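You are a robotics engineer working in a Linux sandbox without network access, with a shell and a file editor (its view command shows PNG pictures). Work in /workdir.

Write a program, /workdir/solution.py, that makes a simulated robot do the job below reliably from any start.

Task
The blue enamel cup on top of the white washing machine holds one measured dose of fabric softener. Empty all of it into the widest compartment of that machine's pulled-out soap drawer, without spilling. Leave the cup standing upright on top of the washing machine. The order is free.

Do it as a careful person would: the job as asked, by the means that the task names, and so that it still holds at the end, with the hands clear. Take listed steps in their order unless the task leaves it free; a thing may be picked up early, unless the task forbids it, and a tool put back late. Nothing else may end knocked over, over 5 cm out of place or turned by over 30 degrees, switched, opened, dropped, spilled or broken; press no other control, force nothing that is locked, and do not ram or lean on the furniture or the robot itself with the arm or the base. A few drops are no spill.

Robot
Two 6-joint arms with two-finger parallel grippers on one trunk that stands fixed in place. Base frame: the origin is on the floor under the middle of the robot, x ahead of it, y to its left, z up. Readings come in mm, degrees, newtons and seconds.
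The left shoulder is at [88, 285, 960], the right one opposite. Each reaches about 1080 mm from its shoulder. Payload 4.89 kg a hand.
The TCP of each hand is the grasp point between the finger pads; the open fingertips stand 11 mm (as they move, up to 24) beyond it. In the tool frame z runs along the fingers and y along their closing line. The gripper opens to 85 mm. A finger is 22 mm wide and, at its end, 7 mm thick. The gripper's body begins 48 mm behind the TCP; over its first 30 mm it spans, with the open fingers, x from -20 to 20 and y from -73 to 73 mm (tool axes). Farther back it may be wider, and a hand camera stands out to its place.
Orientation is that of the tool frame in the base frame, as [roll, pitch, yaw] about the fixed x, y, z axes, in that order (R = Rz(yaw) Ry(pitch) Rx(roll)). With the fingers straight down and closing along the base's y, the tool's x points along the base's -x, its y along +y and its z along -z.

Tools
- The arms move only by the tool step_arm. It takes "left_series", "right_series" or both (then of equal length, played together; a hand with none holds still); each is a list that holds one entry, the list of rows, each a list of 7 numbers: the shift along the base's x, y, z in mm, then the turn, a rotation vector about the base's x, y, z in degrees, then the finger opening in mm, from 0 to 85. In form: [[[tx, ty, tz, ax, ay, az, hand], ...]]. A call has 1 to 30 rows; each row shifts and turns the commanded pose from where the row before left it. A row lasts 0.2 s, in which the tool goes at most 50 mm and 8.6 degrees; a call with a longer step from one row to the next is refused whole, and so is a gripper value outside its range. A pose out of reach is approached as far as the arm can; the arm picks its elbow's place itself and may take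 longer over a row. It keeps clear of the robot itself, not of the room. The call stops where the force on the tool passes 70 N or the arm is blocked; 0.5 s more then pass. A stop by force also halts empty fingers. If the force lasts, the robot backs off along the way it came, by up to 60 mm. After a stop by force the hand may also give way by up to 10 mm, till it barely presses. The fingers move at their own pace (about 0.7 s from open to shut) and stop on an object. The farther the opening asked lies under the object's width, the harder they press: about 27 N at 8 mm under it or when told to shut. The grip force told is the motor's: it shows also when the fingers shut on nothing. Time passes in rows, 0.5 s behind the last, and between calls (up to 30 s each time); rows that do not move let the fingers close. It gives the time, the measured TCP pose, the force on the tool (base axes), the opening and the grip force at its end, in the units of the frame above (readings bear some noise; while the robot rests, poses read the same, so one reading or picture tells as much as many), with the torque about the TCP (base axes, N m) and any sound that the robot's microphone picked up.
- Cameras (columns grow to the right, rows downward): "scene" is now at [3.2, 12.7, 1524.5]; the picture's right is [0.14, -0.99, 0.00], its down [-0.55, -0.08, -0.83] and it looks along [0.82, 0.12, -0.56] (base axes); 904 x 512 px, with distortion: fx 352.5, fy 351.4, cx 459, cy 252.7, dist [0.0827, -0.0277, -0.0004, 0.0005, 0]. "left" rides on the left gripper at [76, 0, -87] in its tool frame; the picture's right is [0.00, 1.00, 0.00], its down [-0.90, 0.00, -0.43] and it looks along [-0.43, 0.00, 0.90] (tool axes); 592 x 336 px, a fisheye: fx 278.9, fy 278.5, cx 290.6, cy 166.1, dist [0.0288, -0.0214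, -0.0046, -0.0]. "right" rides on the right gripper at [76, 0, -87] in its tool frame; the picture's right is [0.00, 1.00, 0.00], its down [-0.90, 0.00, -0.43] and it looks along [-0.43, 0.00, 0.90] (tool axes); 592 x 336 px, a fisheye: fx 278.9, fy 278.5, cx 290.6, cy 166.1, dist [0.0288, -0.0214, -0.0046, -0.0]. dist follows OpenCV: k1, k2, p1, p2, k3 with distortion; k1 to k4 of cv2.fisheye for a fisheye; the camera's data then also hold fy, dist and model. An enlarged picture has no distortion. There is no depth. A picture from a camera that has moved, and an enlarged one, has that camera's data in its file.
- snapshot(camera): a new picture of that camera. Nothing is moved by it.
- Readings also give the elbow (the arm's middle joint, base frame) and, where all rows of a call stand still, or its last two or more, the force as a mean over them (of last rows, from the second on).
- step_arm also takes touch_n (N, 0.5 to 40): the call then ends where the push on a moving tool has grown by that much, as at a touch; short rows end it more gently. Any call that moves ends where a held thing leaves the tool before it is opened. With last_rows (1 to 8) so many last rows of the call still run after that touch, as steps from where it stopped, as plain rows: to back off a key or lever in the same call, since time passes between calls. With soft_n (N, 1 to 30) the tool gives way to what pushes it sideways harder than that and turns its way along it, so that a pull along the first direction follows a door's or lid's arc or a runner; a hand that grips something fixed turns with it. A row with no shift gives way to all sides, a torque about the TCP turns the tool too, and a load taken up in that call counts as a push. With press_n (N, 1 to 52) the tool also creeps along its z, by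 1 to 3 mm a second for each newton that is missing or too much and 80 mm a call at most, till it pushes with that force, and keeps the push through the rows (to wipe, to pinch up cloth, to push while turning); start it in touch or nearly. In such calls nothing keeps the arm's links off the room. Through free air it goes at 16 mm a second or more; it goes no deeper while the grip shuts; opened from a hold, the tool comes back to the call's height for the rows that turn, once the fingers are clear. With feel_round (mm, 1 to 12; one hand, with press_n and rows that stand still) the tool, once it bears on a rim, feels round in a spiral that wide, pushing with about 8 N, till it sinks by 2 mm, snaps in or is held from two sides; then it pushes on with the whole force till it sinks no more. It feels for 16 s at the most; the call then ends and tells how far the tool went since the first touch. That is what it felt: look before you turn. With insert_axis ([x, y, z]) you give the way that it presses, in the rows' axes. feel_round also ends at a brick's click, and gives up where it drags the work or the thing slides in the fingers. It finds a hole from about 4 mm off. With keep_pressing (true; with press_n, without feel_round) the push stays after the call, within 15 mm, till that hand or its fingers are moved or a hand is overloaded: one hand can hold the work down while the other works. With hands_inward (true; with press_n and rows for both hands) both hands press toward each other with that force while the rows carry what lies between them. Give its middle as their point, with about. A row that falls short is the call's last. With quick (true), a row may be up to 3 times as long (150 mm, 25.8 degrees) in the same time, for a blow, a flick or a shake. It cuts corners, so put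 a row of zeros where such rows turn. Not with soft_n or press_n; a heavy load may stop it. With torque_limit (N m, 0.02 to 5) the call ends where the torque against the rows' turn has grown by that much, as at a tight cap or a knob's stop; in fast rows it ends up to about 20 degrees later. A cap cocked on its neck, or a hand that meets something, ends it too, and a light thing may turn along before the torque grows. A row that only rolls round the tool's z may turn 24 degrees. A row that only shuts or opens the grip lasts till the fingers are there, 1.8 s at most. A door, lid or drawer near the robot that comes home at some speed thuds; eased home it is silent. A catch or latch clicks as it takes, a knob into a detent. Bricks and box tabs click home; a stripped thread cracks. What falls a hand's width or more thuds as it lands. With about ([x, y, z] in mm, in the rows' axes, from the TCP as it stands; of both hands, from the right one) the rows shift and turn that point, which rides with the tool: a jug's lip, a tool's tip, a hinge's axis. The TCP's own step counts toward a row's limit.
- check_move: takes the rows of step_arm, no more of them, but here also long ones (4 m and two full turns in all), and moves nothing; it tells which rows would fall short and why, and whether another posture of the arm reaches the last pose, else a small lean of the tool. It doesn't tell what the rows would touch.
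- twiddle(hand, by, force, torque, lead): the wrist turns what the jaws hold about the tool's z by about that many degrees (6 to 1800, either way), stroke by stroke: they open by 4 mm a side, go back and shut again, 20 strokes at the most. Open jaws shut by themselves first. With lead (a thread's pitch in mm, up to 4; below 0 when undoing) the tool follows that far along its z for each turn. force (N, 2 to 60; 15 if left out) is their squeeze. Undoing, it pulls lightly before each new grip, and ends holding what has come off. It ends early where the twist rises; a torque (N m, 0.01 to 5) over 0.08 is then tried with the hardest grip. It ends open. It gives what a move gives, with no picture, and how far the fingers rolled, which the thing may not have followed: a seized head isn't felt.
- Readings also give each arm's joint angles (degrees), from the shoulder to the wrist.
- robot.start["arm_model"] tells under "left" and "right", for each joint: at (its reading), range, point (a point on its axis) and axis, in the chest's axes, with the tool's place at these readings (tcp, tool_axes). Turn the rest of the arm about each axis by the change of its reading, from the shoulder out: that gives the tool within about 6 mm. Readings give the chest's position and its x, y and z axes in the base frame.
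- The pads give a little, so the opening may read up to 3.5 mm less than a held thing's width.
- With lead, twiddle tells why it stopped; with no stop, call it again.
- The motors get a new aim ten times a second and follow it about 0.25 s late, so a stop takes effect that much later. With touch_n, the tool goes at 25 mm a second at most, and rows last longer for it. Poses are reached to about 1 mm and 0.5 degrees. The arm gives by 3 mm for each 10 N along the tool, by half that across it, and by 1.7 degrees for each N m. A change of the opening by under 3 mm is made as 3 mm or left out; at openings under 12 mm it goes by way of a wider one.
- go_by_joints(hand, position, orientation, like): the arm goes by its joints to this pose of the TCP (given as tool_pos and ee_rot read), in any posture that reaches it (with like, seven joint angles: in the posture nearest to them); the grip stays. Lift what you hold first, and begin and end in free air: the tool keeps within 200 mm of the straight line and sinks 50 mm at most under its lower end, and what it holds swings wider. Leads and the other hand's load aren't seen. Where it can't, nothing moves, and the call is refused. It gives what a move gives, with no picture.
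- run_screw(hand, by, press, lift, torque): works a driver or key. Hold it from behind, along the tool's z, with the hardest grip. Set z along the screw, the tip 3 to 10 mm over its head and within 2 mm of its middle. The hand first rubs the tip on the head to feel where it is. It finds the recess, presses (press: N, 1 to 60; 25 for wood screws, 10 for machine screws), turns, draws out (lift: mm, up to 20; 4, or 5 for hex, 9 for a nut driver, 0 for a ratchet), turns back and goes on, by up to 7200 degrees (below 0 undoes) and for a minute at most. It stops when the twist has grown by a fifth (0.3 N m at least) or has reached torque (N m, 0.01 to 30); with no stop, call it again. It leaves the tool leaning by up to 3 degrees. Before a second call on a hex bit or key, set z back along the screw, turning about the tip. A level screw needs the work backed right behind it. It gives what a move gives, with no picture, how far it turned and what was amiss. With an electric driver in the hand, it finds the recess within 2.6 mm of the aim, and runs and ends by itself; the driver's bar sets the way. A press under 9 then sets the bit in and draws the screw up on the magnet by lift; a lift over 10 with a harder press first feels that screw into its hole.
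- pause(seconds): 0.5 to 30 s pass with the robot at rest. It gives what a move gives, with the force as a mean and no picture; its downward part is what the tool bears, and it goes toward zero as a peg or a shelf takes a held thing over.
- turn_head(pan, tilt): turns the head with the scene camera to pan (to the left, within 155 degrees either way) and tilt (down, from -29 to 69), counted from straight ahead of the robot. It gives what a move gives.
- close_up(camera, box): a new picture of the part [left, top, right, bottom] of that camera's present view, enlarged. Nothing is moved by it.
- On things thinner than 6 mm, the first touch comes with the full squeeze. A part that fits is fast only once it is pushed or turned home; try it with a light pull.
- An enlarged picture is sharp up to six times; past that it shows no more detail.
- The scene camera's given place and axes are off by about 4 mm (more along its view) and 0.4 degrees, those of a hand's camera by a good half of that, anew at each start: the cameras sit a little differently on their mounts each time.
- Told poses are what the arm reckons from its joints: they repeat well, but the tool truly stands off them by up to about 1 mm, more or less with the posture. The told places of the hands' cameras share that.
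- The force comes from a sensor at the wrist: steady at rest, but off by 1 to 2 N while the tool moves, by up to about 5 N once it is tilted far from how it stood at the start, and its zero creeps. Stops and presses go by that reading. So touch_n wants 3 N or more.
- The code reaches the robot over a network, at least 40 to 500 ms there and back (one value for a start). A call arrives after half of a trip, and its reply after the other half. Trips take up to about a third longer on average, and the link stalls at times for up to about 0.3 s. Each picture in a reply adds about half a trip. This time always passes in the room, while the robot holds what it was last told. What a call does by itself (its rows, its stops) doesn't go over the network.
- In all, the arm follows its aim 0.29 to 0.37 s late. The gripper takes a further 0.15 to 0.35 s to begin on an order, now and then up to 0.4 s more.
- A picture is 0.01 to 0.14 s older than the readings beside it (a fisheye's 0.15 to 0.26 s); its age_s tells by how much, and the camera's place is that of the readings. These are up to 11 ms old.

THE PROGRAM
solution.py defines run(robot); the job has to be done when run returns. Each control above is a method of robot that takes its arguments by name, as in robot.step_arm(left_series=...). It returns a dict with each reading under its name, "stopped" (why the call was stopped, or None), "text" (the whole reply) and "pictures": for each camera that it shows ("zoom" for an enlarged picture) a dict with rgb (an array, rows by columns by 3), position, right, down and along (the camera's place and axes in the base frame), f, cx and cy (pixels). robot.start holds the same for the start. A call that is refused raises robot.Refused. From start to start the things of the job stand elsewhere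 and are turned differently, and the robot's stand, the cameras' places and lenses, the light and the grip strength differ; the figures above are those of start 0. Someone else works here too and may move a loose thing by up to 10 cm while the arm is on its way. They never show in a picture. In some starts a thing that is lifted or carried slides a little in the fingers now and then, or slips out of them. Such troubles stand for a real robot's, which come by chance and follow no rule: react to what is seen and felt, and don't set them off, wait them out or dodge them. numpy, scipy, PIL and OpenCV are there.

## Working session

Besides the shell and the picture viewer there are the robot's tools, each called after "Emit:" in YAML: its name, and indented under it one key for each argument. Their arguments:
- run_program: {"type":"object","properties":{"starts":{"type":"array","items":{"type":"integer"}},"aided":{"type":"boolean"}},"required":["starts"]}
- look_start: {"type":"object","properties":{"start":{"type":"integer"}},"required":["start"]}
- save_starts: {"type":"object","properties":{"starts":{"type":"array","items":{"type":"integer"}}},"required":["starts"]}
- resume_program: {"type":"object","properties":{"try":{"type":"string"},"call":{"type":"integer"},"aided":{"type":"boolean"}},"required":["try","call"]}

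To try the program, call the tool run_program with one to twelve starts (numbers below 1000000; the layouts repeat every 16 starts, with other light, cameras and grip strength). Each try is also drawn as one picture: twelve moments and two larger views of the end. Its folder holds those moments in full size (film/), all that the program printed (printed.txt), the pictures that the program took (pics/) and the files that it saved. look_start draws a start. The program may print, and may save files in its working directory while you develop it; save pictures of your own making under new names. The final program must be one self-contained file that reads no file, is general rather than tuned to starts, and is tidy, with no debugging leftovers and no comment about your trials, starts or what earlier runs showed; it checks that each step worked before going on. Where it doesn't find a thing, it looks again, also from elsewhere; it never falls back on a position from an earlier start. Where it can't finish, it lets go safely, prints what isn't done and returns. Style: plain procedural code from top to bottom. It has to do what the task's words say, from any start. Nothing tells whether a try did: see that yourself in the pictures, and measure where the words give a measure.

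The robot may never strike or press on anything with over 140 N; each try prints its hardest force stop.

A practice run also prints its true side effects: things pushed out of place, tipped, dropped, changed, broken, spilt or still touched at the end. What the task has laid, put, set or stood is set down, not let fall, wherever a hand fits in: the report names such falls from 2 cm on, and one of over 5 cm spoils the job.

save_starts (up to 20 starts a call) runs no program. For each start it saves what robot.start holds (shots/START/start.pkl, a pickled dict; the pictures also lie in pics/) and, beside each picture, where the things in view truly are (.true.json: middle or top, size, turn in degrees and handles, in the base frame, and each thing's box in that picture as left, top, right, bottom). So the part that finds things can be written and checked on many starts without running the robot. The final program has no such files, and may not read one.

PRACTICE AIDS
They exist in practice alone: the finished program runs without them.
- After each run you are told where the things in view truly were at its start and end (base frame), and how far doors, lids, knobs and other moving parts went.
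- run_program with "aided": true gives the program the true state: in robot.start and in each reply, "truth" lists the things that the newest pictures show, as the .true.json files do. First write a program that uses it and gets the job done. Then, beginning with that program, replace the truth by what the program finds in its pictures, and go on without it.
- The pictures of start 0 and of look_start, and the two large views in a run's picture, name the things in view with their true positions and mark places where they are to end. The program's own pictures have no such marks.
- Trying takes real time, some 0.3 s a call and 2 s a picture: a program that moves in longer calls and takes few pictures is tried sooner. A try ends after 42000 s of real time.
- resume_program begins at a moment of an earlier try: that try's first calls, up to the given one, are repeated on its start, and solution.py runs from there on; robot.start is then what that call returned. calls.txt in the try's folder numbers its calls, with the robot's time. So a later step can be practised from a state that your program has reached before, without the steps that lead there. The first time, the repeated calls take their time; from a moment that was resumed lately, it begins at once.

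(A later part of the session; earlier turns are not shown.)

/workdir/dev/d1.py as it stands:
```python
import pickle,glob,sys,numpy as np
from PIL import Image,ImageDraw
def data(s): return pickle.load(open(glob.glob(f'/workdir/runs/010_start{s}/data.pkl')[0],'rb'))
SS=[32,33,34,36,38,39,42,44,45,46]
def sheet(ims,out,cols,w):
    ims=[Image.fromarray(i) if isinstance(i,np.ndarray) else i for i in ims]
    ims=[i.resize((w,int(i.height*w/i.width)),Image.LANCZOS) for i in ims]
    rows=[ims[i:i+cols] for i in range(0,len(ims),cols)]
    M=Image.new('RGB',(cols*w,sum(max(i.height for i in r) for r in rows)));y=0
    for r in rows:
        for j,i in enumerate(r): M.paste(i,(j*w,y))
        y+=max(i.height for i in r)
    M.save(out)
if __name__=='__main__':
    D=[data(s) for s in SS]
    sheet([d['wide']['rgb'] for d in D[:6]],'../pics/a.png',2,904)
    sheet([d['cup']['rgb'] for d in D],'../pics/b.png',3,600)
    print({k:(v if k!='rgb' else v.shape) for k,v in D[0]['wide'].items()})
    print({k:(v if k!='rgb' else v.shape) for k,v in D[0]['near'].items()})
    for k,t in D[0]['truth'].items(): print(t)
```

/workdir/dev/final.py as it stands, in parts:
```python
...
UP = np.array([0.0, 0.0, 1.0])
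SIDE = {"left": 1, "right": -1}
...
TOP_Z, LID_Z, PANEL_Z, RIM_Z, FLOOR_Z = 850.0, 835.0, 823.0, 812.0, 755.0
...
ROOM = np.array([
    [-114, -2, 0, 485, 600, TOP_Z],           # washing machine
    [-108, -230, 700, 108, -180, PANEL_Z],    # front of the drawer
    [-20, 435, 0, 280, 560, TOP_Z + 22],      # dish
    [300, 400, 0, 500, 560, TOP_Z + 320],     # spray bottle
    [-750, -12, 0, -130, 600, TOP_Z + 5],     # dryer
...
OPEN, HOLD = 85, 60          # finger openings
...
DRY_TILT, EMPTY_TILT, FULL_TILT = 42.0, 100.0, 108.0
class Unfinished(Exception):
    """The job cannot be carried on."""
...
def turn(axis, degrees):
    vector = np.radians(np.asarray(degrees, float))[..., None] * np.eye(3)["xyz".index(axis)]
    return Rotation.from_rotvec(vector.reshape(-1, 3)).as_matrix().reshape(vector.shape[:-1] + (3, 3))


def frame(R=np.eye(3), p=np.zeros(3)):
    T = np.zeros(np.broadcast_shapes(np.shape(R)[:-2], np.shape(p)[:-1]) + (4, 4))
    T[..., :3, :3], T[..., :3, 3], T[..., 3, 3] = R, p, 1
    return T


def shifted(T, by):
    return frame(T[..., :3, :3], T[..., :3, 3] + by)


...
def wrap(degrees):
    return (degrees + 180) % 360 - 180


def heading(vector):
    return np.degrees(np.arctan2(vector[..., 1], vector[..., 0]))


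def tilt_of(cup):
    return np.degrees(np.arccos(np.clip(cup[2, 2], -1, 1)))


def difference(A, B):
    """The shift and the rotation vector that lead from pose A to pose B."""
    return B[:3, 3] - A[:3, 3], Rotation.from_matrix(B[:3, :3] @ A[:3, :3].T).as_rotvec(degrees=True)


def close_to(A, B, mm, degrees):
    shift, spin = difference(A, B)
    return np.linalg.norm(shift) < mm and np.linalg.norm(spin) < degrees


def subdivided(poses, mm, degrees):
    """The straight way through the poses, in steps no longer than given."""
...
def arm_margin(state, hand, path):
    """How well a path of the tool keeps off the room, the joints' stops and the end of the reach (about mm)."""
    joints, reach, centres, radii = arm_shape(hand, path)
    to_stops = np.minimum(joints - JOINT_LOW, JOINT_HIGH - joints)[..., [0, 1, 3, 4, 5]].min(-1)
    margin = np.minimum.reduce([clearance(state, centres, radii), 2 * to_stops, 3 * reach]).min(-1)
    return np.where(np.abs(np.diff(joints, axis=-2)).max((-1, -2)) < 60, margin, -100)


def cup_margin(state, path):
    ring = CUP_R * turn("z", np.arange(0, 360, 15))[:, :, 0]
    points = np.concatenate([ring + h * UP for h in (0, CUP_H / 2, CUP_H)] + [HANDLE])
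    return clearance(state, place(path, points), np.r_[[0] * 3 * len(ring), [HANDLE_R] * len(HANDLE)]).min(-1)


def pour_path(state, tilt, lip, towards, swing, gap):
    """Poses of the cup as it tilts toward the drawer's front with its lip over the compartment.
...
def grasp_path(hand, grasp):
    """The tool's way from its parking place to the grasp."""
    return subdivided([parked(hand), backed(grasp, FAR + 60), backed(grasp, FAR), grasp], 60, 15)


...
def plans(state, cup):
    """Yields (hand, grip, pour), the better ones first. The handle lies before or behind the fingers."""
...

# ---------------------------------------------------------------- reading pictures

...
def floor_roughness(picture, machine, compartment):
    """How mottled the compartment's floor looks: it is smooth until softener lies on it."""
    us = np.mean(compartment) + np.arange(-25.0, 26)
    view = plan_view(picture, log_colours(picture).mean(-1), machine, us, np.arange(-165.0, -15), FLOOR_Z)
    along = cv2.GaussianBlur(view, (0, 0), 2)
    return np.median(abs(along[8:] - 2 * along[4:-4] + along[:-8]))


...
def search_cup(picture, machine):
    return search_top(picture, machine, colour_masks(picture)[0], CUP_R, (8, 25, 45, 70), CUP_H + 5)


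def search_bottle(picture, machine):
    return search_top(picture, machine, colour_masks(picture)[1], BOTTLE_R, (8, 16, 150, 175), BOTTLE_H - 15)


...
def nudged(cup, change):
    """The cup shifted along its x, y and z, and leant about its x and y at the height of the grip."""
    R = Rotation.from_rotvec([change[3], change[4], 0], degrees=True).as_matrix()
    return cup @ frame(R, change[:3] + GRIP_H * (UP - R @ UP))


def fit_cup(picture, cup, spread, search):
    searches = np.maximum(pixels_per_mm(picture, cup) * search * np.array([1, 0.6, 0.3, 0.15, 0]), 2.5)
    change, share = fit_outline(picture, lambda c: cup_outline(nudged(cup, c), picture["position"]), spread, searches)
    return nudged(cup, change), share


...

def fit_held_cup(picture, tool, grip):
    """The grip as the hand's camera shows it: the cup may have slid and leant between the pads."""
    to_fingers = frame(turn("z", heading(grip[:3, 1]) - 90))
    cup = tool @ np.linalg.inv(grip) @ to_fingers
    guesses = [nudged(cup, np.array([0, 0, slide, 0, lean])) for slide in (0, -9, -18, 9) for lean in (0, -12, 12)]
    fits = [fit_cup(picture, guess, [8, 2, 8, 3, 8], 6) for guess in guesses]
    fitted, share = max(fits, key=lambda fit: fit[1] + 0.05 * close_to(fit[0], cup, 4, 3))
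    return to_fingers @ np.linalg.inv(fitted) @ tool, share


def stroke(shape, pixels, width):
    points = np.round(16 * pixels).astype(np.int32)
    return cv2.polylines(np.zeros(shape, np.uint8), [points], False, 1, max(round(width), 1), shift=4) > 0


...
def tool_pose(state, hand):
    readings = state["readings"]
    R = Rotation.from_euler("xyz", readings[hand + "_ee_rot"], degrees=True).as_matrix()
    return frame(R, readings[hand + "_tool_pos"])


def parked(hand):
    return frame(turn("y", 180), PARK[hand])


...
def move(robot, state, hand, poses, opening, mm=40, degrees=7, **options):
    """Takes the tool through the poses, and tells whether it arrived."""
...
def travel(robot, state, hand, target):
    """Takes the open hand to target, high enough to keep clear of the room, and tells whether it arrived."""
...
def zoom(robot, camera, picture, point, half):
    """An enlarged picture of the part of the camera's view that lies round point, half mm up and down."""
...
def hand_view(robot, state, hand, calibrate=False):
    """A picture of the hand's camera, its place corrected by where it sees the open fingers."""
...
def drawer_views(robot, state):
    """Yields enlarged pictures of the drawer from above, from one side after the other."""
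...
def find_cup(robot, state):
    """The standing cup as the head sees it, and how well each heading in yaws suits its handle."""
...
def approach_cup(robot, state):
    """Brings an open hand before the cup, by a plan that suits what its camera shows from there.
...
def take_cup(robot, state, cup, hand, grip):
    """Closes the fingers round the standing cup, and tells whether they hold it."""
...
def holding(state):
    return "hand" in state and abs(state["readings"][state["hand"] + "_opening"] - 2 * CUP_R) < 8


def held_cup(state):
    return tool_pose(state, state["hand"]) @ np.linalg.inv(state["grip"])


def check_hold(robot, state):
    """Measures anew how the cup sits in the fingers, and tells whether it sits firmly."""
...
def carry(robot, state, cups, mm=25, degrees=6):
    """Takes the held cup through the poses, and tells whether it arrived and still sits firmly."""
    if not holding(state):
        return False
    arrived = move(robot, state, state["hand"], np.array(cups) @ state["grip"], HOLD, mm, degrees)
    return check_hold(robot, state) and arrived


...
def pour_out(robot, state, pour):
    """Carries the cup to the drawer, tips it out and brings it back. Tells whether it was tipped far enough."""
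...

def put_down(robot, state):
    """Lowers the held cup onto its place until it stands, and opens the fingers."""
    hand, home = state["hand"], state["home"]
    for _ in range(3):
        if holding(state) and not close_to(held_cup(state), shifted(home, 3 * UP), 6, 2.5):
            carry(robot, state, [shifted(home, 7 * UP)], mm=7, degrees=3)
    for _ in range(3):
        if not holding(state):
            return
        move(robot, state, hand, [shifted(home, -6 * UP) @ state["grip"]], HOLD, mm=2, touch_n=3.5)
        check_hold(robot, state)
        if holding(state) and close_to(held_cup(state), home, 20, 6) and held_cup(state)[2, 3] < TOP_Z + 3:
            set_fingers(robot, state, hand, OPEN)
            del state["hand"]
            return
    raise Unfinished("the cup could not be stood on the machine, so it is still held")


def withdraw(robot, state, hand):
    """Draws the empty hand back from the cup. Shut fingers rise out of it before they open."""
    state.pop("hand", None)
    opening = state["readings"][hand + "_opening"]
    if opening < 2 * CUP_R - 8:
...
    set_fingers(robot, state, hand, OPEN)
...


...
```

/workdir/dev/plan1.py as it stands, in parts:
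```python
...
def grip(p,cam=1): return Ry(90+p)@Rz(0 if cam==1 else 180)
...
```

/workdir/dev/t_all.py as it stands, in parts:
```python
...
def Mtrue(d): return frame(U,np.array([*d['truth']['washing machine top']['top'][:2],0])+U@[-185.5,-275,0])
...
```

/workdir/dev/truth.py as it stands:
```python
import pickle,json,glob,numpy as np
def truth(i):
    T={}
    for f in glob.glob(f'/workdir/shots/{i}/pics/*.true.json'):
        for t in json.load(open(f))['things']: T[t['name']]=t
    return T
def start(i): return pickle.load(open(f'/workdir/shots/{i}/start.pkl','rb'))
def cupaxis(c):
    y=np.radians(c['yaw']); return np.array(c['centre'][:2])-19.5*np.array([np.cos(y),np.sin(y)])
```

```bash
        move(robot, state, hand, [shifted(tool_pose(state, hand), 30 * UP)], opening, mm=10)
    set_fingers(robot, state, hand, OPEN)
    tool = tool_pose(state, hand)
    move(robot, state, hand, [backed(tool, np.clip((TOP_Z + 140 - tool[2, 3]) / 0.67, 0, FAR))], OPEN, mm=12)


def cup_stands(robot, state, hand):
    """Tells whether the cup stands upright on the machine: the hand looks first, then the head."""
    picture = hand_view(robot, state, hand)
    spot, score = search_cup(picture, state["machine"])
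    cup, share = fit_cup(picture, frame(p=spot), [10, 10, 5, 5, 5], 10)
    return score > 0.4 and share > 0.55 and tilt_of(cup) < 6 or find_cup(robot, state) is not None


def softener_arrived(robot, state):
    return any(floor_roughness(picture, state["machine"], state["compartment"]) > 1.6 * state["dry floor"]
               for picture in drawer_views(robot, state))


def do_job(robot, state):
    for hand in SIDE:
        if not move(robot, state, hand, [parked(hand)], OPEN):
            raise Unfinished(f"the {hand} arm could not be taken out of the view")
    find_machine(robot, state)
    measure_drawer(robot, state)
    pours = 0
    for _ in range(8):
        found = approach_cup(robot, state)
        if found is None:
            continue
        cup, (hand, grip, pour) = found
        emptied = take_cup(robot, state, cup, hand, grip) and pour_out(robot, state, pour)
        if holding(state):
            put_down(robot, state)
        withdraw(robot, state, hand)
        pours += emptied
        if emptied and cup_stands(robot, state, hand) and softener_arrived(robot, state):
            return
        if pours == 2:
            raise Unfinished("the cup was tipped out, but no softener is seen in the compartment")
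    raise Unfinished("the cup could not be taken and kept in the fingers")


def run(robot):
    state = {"readings": robot.start, "camera offset": {hand: np.zeros(3) for hand in SIDE}}
    try:
        do_job(robot, state)
        park(robot, state)
        print("Done: the softener is in the widest compartment and the cup stands on the machine.")
    except (Unfinished, robot.Refused) as trouble:
        print(f"Not done: {trouble}.")
E
sed -i 's/^BOTTLE_R, BOTTLE_H = 33.0, 255.0/YAWS = np.arange(-180, 180, 3)\nBOTTLE_R, BOTTLE_H = 33.0, 255.0/' final.py
cat > t_all.py <<'E'
from d1 import *
from final import *
from truth import cupaxis
from cam import load
import time
np.set_printoptions(precision=1,suppress=True,linewidth=200)
U=turn('z',-45)
def Mtrue(d): return frame(U,np.array([*d['truth']['washing machine top']['top'][:2],0])+U@[-185.5,-275,0])
def err(M,T): E=np.linalg.inv(T)@M; return np.r_[E[:2,3],heading(E[:3,0])]
def ctrue(d): c=d['truth']['enamel cup'];return frame(turn('z',c['yaw']),np.array([*cupaxis(c),850]))
def cal(p,T):
    c,sh=fit_outline(p,lambda c:pad_outline(T@frame(p=c)),[5,5,5],[24,16,10,6,4,2.5]);return c,sh
def fix(p,T,c): return dict(p,position=p['position']-T[:3,:3]@c)
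if __name__=='__main__':
  for s in SS:
    d=data(s);T=Mtrue(d);C=ctrue(d)
    c,sh=cal(d['drawer'],d['drawer_tool']);z=fix(d['drawer_zoom'],d['drawer_tool'],c)
    M,sc=match_machine(z,T@frame(turn('z',2),[10,-10,0]),DRAWER_EDGES+NEAR_EDGES,30,np.arange(-4,4.1,.5),1)
    comp=widest_compartment(z,M)
    b=[t for t in d['wide_truth']+d['far_truth'] if 'softener' in t['name']][0]['centre']
    b1,s1=search_bottle(d['wide'],M);c1,sc1=search_cup(d['wide'],M)
    c,sh2=cal(d['far'],d['far_tool']);f=fix(d['far'],d['far_tool'],c)
    b2,s2=search_bottle(f,M);c2,sc2=search_cup(f,M)
    cup,sh3=fit_standing_cup(f,frame(p=c2),10);hs=handle_scores(f,cup,YAWS);k=hs.argmax()
    print(s,f'{sh:.2f} {sh2:.2f} M {sc:.2f}',err(M,T),comp,f'{1000*floor_roughness(z,M,comp):.1f} bottle {s1:.2f}',(b1-b)[:2],f'{s2:.2f}',(b2-b)[:2],f'cup {sc1:.2f}',(c1-C[:3,3])[:2],f'{sc2:.2f}',(c2-C[:3,3])[:2],(cup-C)[:2,3],f'{sh3:.2f} yaw {wrap(YAWS[k]-heading(C[:3,0])):.0f} {hs[k]:.0f}')
  for r,t in (('007_start5',5),('007_start9',9),('008_start9',9),('009_start9',9)):
    d=pickle.load(open(f'../runs/007_start{t}/data.pkl','rb'));o=[]
    fs=sorted(glob.glob(f'../runs/{r}/pics/*zoom.png'))
    for f in ([fs[0],fs[-1]] if len(fs)>1 else fs):
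        z=load(f);M,sc=match_machine(z,Mtrue(d),DRAWER_EDGES+NEAR_EDGES,30,[0],1);comp=widest_compartment(z,M);o+=[f'{sc:.2f}',comp,f'{1000*floor_roughness(z,M,comp):.1f}']
    print(r,*o)
E
python t_all.py
cat > t_held.py <<'E'
from t_all import *
rng=np.random.default_rng(0)
def show(g): return np.array([g[:2,3]@(turn('z',heading(g[:3,1])-90)[:2,0]),g[2,3],np.degrees(np.arcsin(-g[2,2]))])
cases=[]
for s in SS:
    d=data(s);c,_=cal(d['far'],d['far_tool']);cases.append((s,fix(d['at'],d['at_tool'],c),d['at_tool'],np.linalg.inv(ctrue(d))@d['at_tool']))
for t in (5,9):
    d=pickle.load(open(f'../runs/007_start{t}/data.pkl','rb'));c,_=cal(d['far'],d['far_tool'])
    for k in ('held','poured'): cases.append((f'{t}{k}',fix(d[k],d[k+'_tool'],c),d[k+'_tool'],np.linalg.inv(ctrue(d))@d['at_tool']))
for n,p,T,g in cases:
    t=time.process_time();g0,sh=fit_held_cup(p,T,g);t=time.process_time()-t
    bad=[]
    for i in range(12):
        Z=frame(turn('z',heading(g0[:3,1])-90));ch=np.array([rng.uniform(-10,10),0,rng.uniform(-8,22),0,rng.uniform(-18,18)])
        gg=np.linalg.inv(nudged(Z,ch)@np.linalg.inv(Z))@g0
        g1,s1=fit_held_cup(p,T,gg);e=show(g1)-show(g0)
        if abs(e).max()>2.5: bad.append((ch[[0,2,4]],e,round(s1,2)))
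    print(n,show(g),show(g0),f'{sh:.2f} {t:.2f}s bad',len(bad),bad[:2])
E
python t_held.py
```

```text
32 0.97 0.97 M 0.79 [-3. -1.  0.] [-86.  -1.] 2.1 bottle 1.00 [19.8  3.8] 0.85 [5.7 3.8] cup 0.91 [21.   1.8] 0.93 [ 3.3 -1.8] [-0.9  2.4] 0.86 yaw 2 457
33 1.00 1.00 M 0.79 [-1. -4.  0.] [-86.  -2.] 4.2 bottle 0.95 [24.2 -1.6] 0.50 [10.  -1.6] cup 0.83 [24.2  6.3] 0.94 [10.1 -0.8] [ 0.8 -0.8] 0.83 yaw -2 109
34 0.97 0.99 M 0.80 [ 0.1 -2.9 -0.5] [-86.  -2.] 1.9 bottle 1.00 [7.8 7.9] 0.87 [7.7 0.8] cup 0.80 [15.7  7.5] 0.95 [ 12.  -10.1] [-0.4  0.3] 0.80 yaw 0 434
36 0.99 0.99 M 0.79 [ 0.1 -2.9 -0.5] [-86.  -1.] 4.1 bottle 1.00 [16.5 12.9] 0.50 [-11.9  -1. ] cup 0.79 [13.9 -1.5] 0.95 [13.9 -1.5] [ 1.8 -0.6] 0.99 yaw -74 0
38 1.00 1.00 M 0.78 [-3. -3.  0.] [-86.   0.] 2.1 bottle 1.00 [10.   7.2] 0.70 [2.9 7.2] cup 0.82 [1.6 1.1] 0.92 [12.2 -2.5] [ 1.4 -1.1] 0.94 yaw 8 0
39 0.99 0.97 M 0.78 [-0. -3.  0.] [-86.  -2.] 1.8 bottle 1.00 [-9.   0.1] 0.45 [1.6 3.6] cup 0.84 [-1.4  6. ] 0.93 [12.8 -8.1] [-0.4 -1. ] 0.80 yaw 1 408
42 1.00 0.99 M 0.79 [-0.9 -3.9 -0.5] [-86.  -1.] 2.7 bottle 1.00 [-11.8   4.1] 0.94 [13.   7.4] cup 0.97 [-5.1  2.1] 0.99 [12.5 -1.6] [ 0.2 -0. ] 0.91 yaw 1 72
44 0.97 0.97 M 0.80 [-1. -3.  0.] [-86.  -1.] 1.9 bottle 1.00 [-0.9  7.6] 0.85 [6.2 0.5] cup 0.93 [-1.4  8.6] 0.81 [  5.7 -12.6] [-0.5  0.2] 0.91 yaw -1 635
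45 0.93 0.96 M 0.78 [ 0. -3.  0.] [-86.  -1.] 4.2 bottle 1.00 [-3.9 18.3] 0.82 [-3.9  4.1] cup 0.81 [-0.8 14.8] 0.98 [16.8 -2.9] [ 0.9 -1.5] 0.99 yaw -74 0
46 0.97 0.97 M 0.80 [ 0. -6.  0.] [-86.  -2.] 3.9 bottle 1.00 [13.2  6.6] 0.59 [ 144.  -166.6] cup 0.97 [22.2  4.4] 0.88 [ 8.1 -9.7] [ 0.1 -1. ] 0.95 yaw -75 0
007_start5 0.80 [-86.   1.] 2.3 0.78 [-86.   1.] 23.9
007_start9 0.80 [-86.   1.] 1.8 0.80 [-86.   0.] 42.6
008_start9 0.78 [-86.   0.] 47.2
009_start9 0.78 [-86.   0.] 43.0
32 [ 0.4 63.1 42. ] [ 0.  62.5 41.2] 0.76 0.14s bad 2 [(array([-9.7, 16.4, 14.9]), array([ 8.6, -6.8,  0.2]), np.float64(0.34)), (array([  8.7,  16.5, -17.9]), array([-5.4, -1.9,  1.3]), np.float64(0.64))]
33 [-0.1 63.  41.8] [-0.5 63.2 40.7] 0.65 0.14s bad 2 [(array([-8.3, 17. , 10.3]), array([ 7.9, -5.9,  1.2]), np.float64(0.43)), (array([-7.9, 10.9, 15.4]), array([ 7.6, -5.6,  0.9]), np.float64(0.45))]
34 [ 0.4 62.6 42. ] [ 0.6 62.5 41.1] 0.80 0.18s bad 0 []
36 [ 0.4 63.6 41.9] [-1.5 62.8 41.2] 0.81 0.17s bad 0 []
38 [-0.5 62.5 42.2] [-1.  63.3 41.6] 0.81 0.16s bad 1 [(array([ -9.8,   3. , -15.2]), array([ 3.4, -1.8,  3.9]), np.float64(0.66))]
39 [-0.4 62.2 41.9] [-0.6 60.4 41.7] 0.72 0.14s bad 0 []
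42 [-0.3 63.6 42. ] [-0.5 63.1 41.4] 0.65 0.15s bad 2 [(array([  5.3,  19.5, -13.4]), array([-4.6, -1.2,  0.5]), np.float64(0.47)), (array([  3.1,  19.4, -15.7]), array([-4.2, -1.2,  0.6]), np.float64(0.47))]
44 [ 0.7 63.6 42.2] [ 2.9 63.6 41. ] 0.73 0.14s bad 0 []
45 [ 0.8 62.6 41.9] [ 0.9 60.8 42.5] 0.82 0.14s bad 0 []
46 [ 0.4 63.6 41.9] [-0.1 63.1 41.3] 0.81 0.19s bad 0 []
5held [ 0.9 62.9 41.9] [-0.7 61.3 41.7] 0.77 0.19s bad 1 [(array([ -4.9,  -5.8, -17.4]), array([ 7.4, -4.4,  9.9]), np.float64(0.56))]
5poured [ 0.9 62.9 41.9] [ 0.1 61.8 42. ] 0.66 0.15s bad 4 [(array([-8.1, -7.9, -6.4]), array([13.4, -9.1, 13.4]), np.float64(0.36)), (array([-6.5,  9.6, 16.5]), array([ 13.9, -11.7,   6.7]), np.float64(0.33))]
9held [-1.1 64.1 42.2] [ 1.3 62.7 42.3] 0.77 0.13s bad 3 [(array([-5.4, 12.9,  7. ]), array([ 5.8, -3.7,  6.2]), np.float64(0.53)), (array([-6.1, 21.2,  6.2]), array([ 7.1, -4.6,  7.6]), np.float64(0.53))]
9poured [-1.1 64.1 42.2] [-4.2 81.3 42.5] 0.85 0.15s bad 1 [(array([-8.7, 15.2, 11.6]), array([ 6. , -4.3,  2.6]), np.float64(0.51))]
```

```bash
cd /workdir/dev; python - <<'E'
s=open('final.py').read()
def rep(a,b):
    global s
    assert s.count(a)==1,a
    s=s.replace(a,b)
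a=s.index('def fit_held_cup');b=s.index('def stroke')
s=s[:a]+'''def fit_held_cup(picture, tool, grip):
    """The grip as the hand's camera shows it: the cup may have slid and leant between the pads."""
    to_fingers = frame(turn("z", heading(grip[:3, 1]) - 90))
    cup = tool @ np.linalg.inv(grip) @ to_fingers
    for slips in (itertools.product([0], (0, -9, -18, 9), (0, -12, 12)), itertools.product((0, -6, 6), (0, -5, 5), [0])):
        guesses = [nudged(cup, np.array([ahead, 0, up, 0, lean])) for ahead, up, lean in slips]
        fits = [fit_cup(picture, guess, [8, 2, 8, 3, 8], 6) for guess in guesses]
        cup, share = max(fits, key=lambda fit: fit[1] + 0.04 * close_to(fit[0], cup, 4, 3))
    return to_fingers @ np.linalg.inv(cup) @ tool, share


'''+s[b:]
a=s.index('def put_down');b=s.index('def withdraw')
s=s[:a]+'''def put_down(robot, state):
    """Lowers the held cup onto its place until it stands."""
    hand, home = state["hand"], state["home"]
    for _ in range(3):
        if holding(state) and not close_to(held_cup(state), shifted(home, 3 * UP), 6, 2.5):
            carry(robot, state, [shifted(home, 7 * UP)], mm=7, degrees=3)
    for _ in range(3):
        if holding(state):
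            move(robot, state, hand, [shifted(home, -6 * UP) @ state["grip"]], HOLD, mm=2, touch_n=3.5)
            check_hold(robot, state)
        if not holding(state) or held_cup(state)[2, 3] < TOP_Z + 3:
            break
    if holding(state) and np.linalg.norm(held_cup(state)[:3, 3] - home[:3, 3]) > 25:
        raise Unfinished("the cup could not be brought back, and is kept in the hand so that it does not fall")


'''+s[b:]
a=s.index('def cup_stands');b=s.index('def do_job')
s=s[:a]+'''def check_cup_stands(robot, state, hand):
    """The hand looks whether the cup stands upright on the machine; where it is in doubt, the head has to find it."""
    picture = hand_view(robot, state, hand)
    spot, score = search_cup(picture, state["machine"])
    cup, share = fit_cup(picture, frame(p=spot), [10, 10, 5, 5, 5], 10)
    if score < 0.4 or share < 0.55 or tilt_of(cup) > 6:
        find_cup(robot, state)


def softener_arrived(robot, state):
    return any(floor_roughness(picture, state["machine"], state["compartment"]) > 1.5 * state["dry floor"] + 0.004
               for picture in drawer_views(robot, state))


'''+s[b:]
a=s.index('    pours = 0\n')
s=s[:a]+'''    for _ in range(8):
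        found = approach_cup(robot, state)
        if found is None:
            continue
        cup, (hand, grip, pour) = found
        emptied = take_cup(robot, state, cup, hand, grip) and pour_out(robot, state, pour)
        state["pours"] += emptied
        if holding(state):
            put_down(robot, state)
        withdraw(robot, state, hand)
        if emptied:
            check_cup_stands(robot, state, hand)
            if softener_arrived(robot, state):
                return
        if state["pours"] == 2:
            raise Unfinished("no softener is seen in the compartment")
    raise Unfinished("the cup could not be taken and kept in the fingers")


def run(robot):
    state = {"readings": robot.start, "camera offset": {hand: np.zeros(3) for hand in SIDE}, "pours": 0}
    try:
        do_job(robot, state)
    except Unfinished as trouble:
        print(f"Not done: {trouble}. The cup has {'' if state['pours'] else 'not '}been tipped out.")
        return
    for hand in SIDE:
        travel(robot, state, hand, parked(hand))
    print("Done: the softener is in the widest compartment and the cup stands on the machine.")
'''
open('final.py','w').write(s)
E
python t_held.py | cut -c1-200
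cat > t_plan2.py <<'E'
from t_all import *
from truth import truth,start
def world(i):
    T=truth(i);d={'truth':T};M=Mtrue(d)@frame(p=[0,-3,0])
    st=dict(machine=M,compartment=np.array([-86,-1.]),boxes=np.r_[ROOM,[[-88,-185,740,-84,0,RIM_Z],[-3,-185,740,88,0,RIM_Z]]])
    b=[t for j in (i,i+16) for n,t in truth(j).items() if 'softener' in n]
    if b: st['bottle']=np.array([*b[0]['centre'][:2],850])
    else:
        r=max((search_bottle(start(j)['pictures']['scene'],M) for j in (i,i+16)),key=lambda r:r[1]);st['bottle']=r[0];print('  bottle by search',round(r[1],2))
    return st,ctrue(d)
if __name__=='__main__':
  for i in range(16):
    st,C=world(i);t=time.process_time()
    P=list(itertools.islice(plans(st,C),1));t=time.process_time()-t
    L=np.linalg.inv(st['machine'])
    if not P: print(i,'NONE');continue
    h,g,p=P[0]
    path=pour_path(st,np.linspace(0,FULL_TILT,13),*p)
    print(i,'cup',(L@C)[:2,3],'bot',(L@[*st['bottle'],1])[:2],h,'head %.0f appr %.0f aside %.0f'%(heading((C@g)[:3,2]),heading(g[:3,2]),wrap(p[0]-heading(g[:3,2]))),p,'m %.0f %.0f %.0f'%(arm_margin(st,h,grasp_path(h,C@g)),arm_margin(st,h,path@g),cup_margin(st,path)),f'{t:.1f}s',
      'survey %.0f'%arm_margin(st,'left',subdivided([parked('left'),st['machine']@frame(turn('z',75)@turn('y',172),[0,-115,1040])],30,10)))
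E
python t_plan2.py
```

```text
32 [ 0.4 63.1 42. ] [-0.1 62.6 41. ] 0.76 0.27s bad 0 []
33 [-0.1 63.  41.8] [-0.3 63.2 40.9] 0.62 0.22s bad 0 []
34 [ 0.4 62.6 42. ] [ 0.9 62.4 41.5] 0.77 0.27s bad 0 []
36 [ 0.4 63.6 41.9] [-1.9 62.9 40.7] 0.85 0.22s bad 0 []
38 [-0.5 62.5 42.2] [-1.2 63.4 41.1] 0.82 0.25s bad 0 []
39 [-0.4 62.2 41.9] [-0.4 60.4 42. ] 0.73 0.24s bad 1 [(array([-8.6,  7. ,  8.8]), array([ 2.2, -1.2,  2.7]), np.float64(0.67))]
42 [-0.3 63.6 42. ] [-0.4 63.1 41.5] 0.65 0.23s bad 0 []
44 [ 0.7 63.6 42.2] [ 3.  63.5 41. ] 0.73 0.23s bad 0 []
45 [ 0.8 62.6 41.9] [ 0.9 60.8 42.5] 0.82 0.21s bad 0 []
46 [ 0.4 63.6 41.9] [ 1.3 63.7 41.2] 0.66 0.24s bad 0 []
5held [ 0.9 62.9 41.9] [-0.5 61.2 42.1] 0.77 0.24s bad 1 [(array([ -4.9,  -5.8, -17.4]), array([ 2.5, -1.3,  2.9]), np.float64(0.68))]
5poured [ 0.9 62.9 41.9] [ 0.  61.8 41.9] 0.66 0.23s bad 3 [(array([-8.1, -7.9, -6.4]), array([13. , -9.1, 13.6]), np.float64(0.4)), (array([-6.5,  9.6, 16.5]), array([ 16.5, -14.6,   9.6]), np.float6
9held [-1.1 64.1 42.2] [ 1.3 62.7 42.3] 0.76 0.22s bad 1 [(array([-6.1, 21.2,  6.2]), array([ 3.1, -1.9,  3.3]), np.float64(0.71))]
9poured [-1.1 64.1 42.2] [-4.5 81.5 42.1] 0.85 0.23s bad 0 []
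  bottle by search 1.0
0 cup [-16.6 355.9] bot [250. 355.] left head 40 appr 165 aside 0 [165.   0.   0.  -4.] m 40 21 14 6.0s survey 135
  bottle by search 0.9
1 cup [ 46.3 237.4] bot [155. 295.] left head -1 appr 165 aside 0 [165.   0.   0.  -4.] m 48 21 14 5.9s survey 143
  bottle by search 1.0
2 cup [79.8 42.9] bot [120. 290.] left head -60 appr -150 aside 0 [-150.    0.    0.   -4.] m 48 21 14 4.3s survey 143
  bottle by search 0.98
3 cup [61.1 94.2] bot [230. 210.] left head -3 appr 165 aside 0 [165.   0.   0.  -4.] m 48 21 14 6.0s survey 143
  bottle by search 0.99
4 cup [-10.1 106.3] bot [165. 295.] left head -4 appr -35 aside -30 [-65. -20.   0.  16.] m 47 19 16 2.4s survey 131
  bottle by search 0.99
5 cup [-34.  108.5] bot [260. 390.] left head 13 appr 35 aside 30 [65. 20.  0. 16.] m 48 19 16 2.8s survey 143
  bottle by search 0.98
6 cup [ 66.7 213.1] bot [245. 225.] left head -11 appr 45 aside 15 [60.  0.  0.  6.] m 48 19 12 2.8s survey 143
  bottle by search 1.0
7 cup [ -9.8 236.7] bot [240. 380.] left head -49 appr -150 aside 0 [-150.    0.    0.   -4.] m 43 21 14 6.0s survey 131
  bottle by search 0.96
8 cup [ 25.9 115.4] bot [240. 225.] right head 29 appr 175 aside -15 [160.   0.  90.   6.] m 48 19 18 6.0s survey 143
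  bottle by search 1.0
9 cup [41.5 73.1] bot [150. 305.] left head -9 appr 180 aside 0 [-180.    0.    0.   -4.] m 48 21 14 5.9s survey 143
  bottle by search 1.0
10 cup [239.8  69.2] bot [195. 300.] left head -16 appr -165 aside 0 [-165.    0.    0.   -4.] m 48 21 14 6.2s survey 143
  bottle by search 0.98
11 cup [-34.6 177.7] bot [230. 315.] left head -2 appr 35 aside 30 [65. 20.  0. 16.] m 43 19 16 2.3s survey 144
  bottle by search 1.0
12 cup [181.1 159.9] bot [240. 350.] left head -53 appr -150 aside 0 [-150.    0.    0.   -4.] m 48 21 14 4.7s survey 143
  bottle by search 0.99
13 cup [206.   60.2] bot [235. 385.] left head -9 appr -35 aside -30 [-65. -20.   0.  16.] m 48 19 16 2.4s survey 143
  bottle by search 0.99
14 cup [ 37.4 308.2] bot [195. 290.] left head 29 appr 35 aside 30 [65. 20.  0. 16.] m 48 19 16 2.5s survey 143
  bottle by search 1.0
15 cup [151.2 119.2] bot [245. 400.] left head -18 appr 165 aside 0 [165.   0.   0.  -4.] m 48 21 14 5.9s survey 143
```

```bash
cd /workdir/dev; cat > wrap.py <<'E'


# ---- development wrapper
LOG = []
np.set_printoptions(precision=1, suppress=True, linewidth=200)
def _log(state, *a):
    LOG.append("%6.1f " % state["readings"]["t"] + " ".join(str(x) for x in a))
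    open("log.txt", "w").write("\n".join(LOG) + "\n")
def _wrap(name, note):
    f = globals()[name]
    def g(robot, state, *a, **k):
        r = f(robot, state, *a, **k)
        n = note(state, r, a, k)
        if n is not None: _log(state, name, *n)
        return r
    globals()[name] = g
def _g(g): return np.array([g[:2,3]@(turn('z',heading(g[:3,1])-90)[:2,0]),g[:2,3]@(turn('z',heading(g[:3,1])-90)[:2,1]),g[2,3],np.degrees(np.arcsin(-g[2,2]))])
SH = {}
for _n in ("fit_held_cup", "fit_standing_cup", "floor_roughness", "match_machine"):
    def _mk(n, f):
        def g(*a, **k):
            r = f(*a, **k); SH[n] = r
            if n == "fit_standing_cup": LOG.append("         standing %s share %.2f" % (r[0][:2, 3], r[1]))
            if n == "floor_roughness": LOG.append("         roughness %.1f" % (1000 * r))
            if n == "match_machine": LOG.append("         machine %s %.1f score %.2f" % (r[0][:2, 3], heading(r[0][:3, 0]), r[1]))
            return r
        return g
    globals()[_n] = _mk(_n, globals()[_n])
_wrap("move", lambda s, r, a, k: None if r else (a[0], "FALSE", s["readings"]["stopped"], *difference(tool_pose(s, a[0]), a[1][-1]), s["readings"][a[0] + "_force"], [l[:150] for l in s["readings"]["text"].split("\n") if "reach" in l or "sound" in l]))
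_wrap("travel", lambda s, r, a, k: None if r else (a[0], "FALSE"))
_wrap("measure_drawer", lambda s, r, a, k: (s["compartment"], s["camera offset"]))
_wrap("find_cup", lambda s, r, a, k: (r[0][:2, 3], YAWS[r[1].argmax()], round(r[1].max()), "bottle", s.get("bottle")))
_wrap("choose_plan", lambda s, r, a, k: (r[0], "appr %.0f" % heading(r[1][:3, 2]), r[2]))
_wrap("approach_cup", lambda s, r, a, k: (r is not None, s.get("bottle")))
_wrap("take_cup", lambda s, r, a, k: (r,))
_wrap("check_hold", lambda s, r, a, k: (r, "open", s["readings"][s["hand"] + "_opening"], s["readings"][s["hand"] + "_grip_force"], "grip", _g(s["grip"]), "share %.2f" % SH.get("fit_held_cup", [0, 0])[1], "tilt %.0f" % tilt_of(held_cup(s)), "foot", held_cup(s)[:3, 3]))
_wrap("pour_out", lambda s, r, a, k: (r,))
_wrap("put_down", lambda s, r, a, k: (s["readings"][s["hand"] + "_force"],))
_wrap("softener_arrived", lambda s, r, a, k: (r,))
_do_job = do_job
def do_job(robot, state):
    class Spy:
        Refused = robot.Refused
        def __getattr__(self, n):
            f = getattr(robot, n)
            if n != "check_move": return f
            def g(**k):
                r = f(**k)
                if "every row is in reach" not in r["text"]: LOG.append("         check_move " + r["text"][:200].replace("\n", " | "))
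                return r
            return g
    _do_job(Spy(), state)
    if PEEK:
        home = state["home"]
        poses = [frame(turn("z", y) @ turn("y", 90 + p), home[:3, 3] + 215 * UP + turn("z", y)[:, 0] * a) for p, a in ((80, 60), (72, 40), (65, 20), (58, 0)) for y in (0, -20, 20, -40, 40)]
        for T in poses:
            if arm_margin(state, "left", subdivided([tool_pose(state, "left"), T], 30, 10)) > 15 and travel(robot, state, "left", T):
                p = hand_view(robot, state, "left"); zoom(robot, "left", p, home[:3, 3] + 40 * UP, 50); break
PEEK = True
E
cat final.py wrap.py > ../solution.py; cd ..; python -c "import solution"
```

```text
(no output)
```

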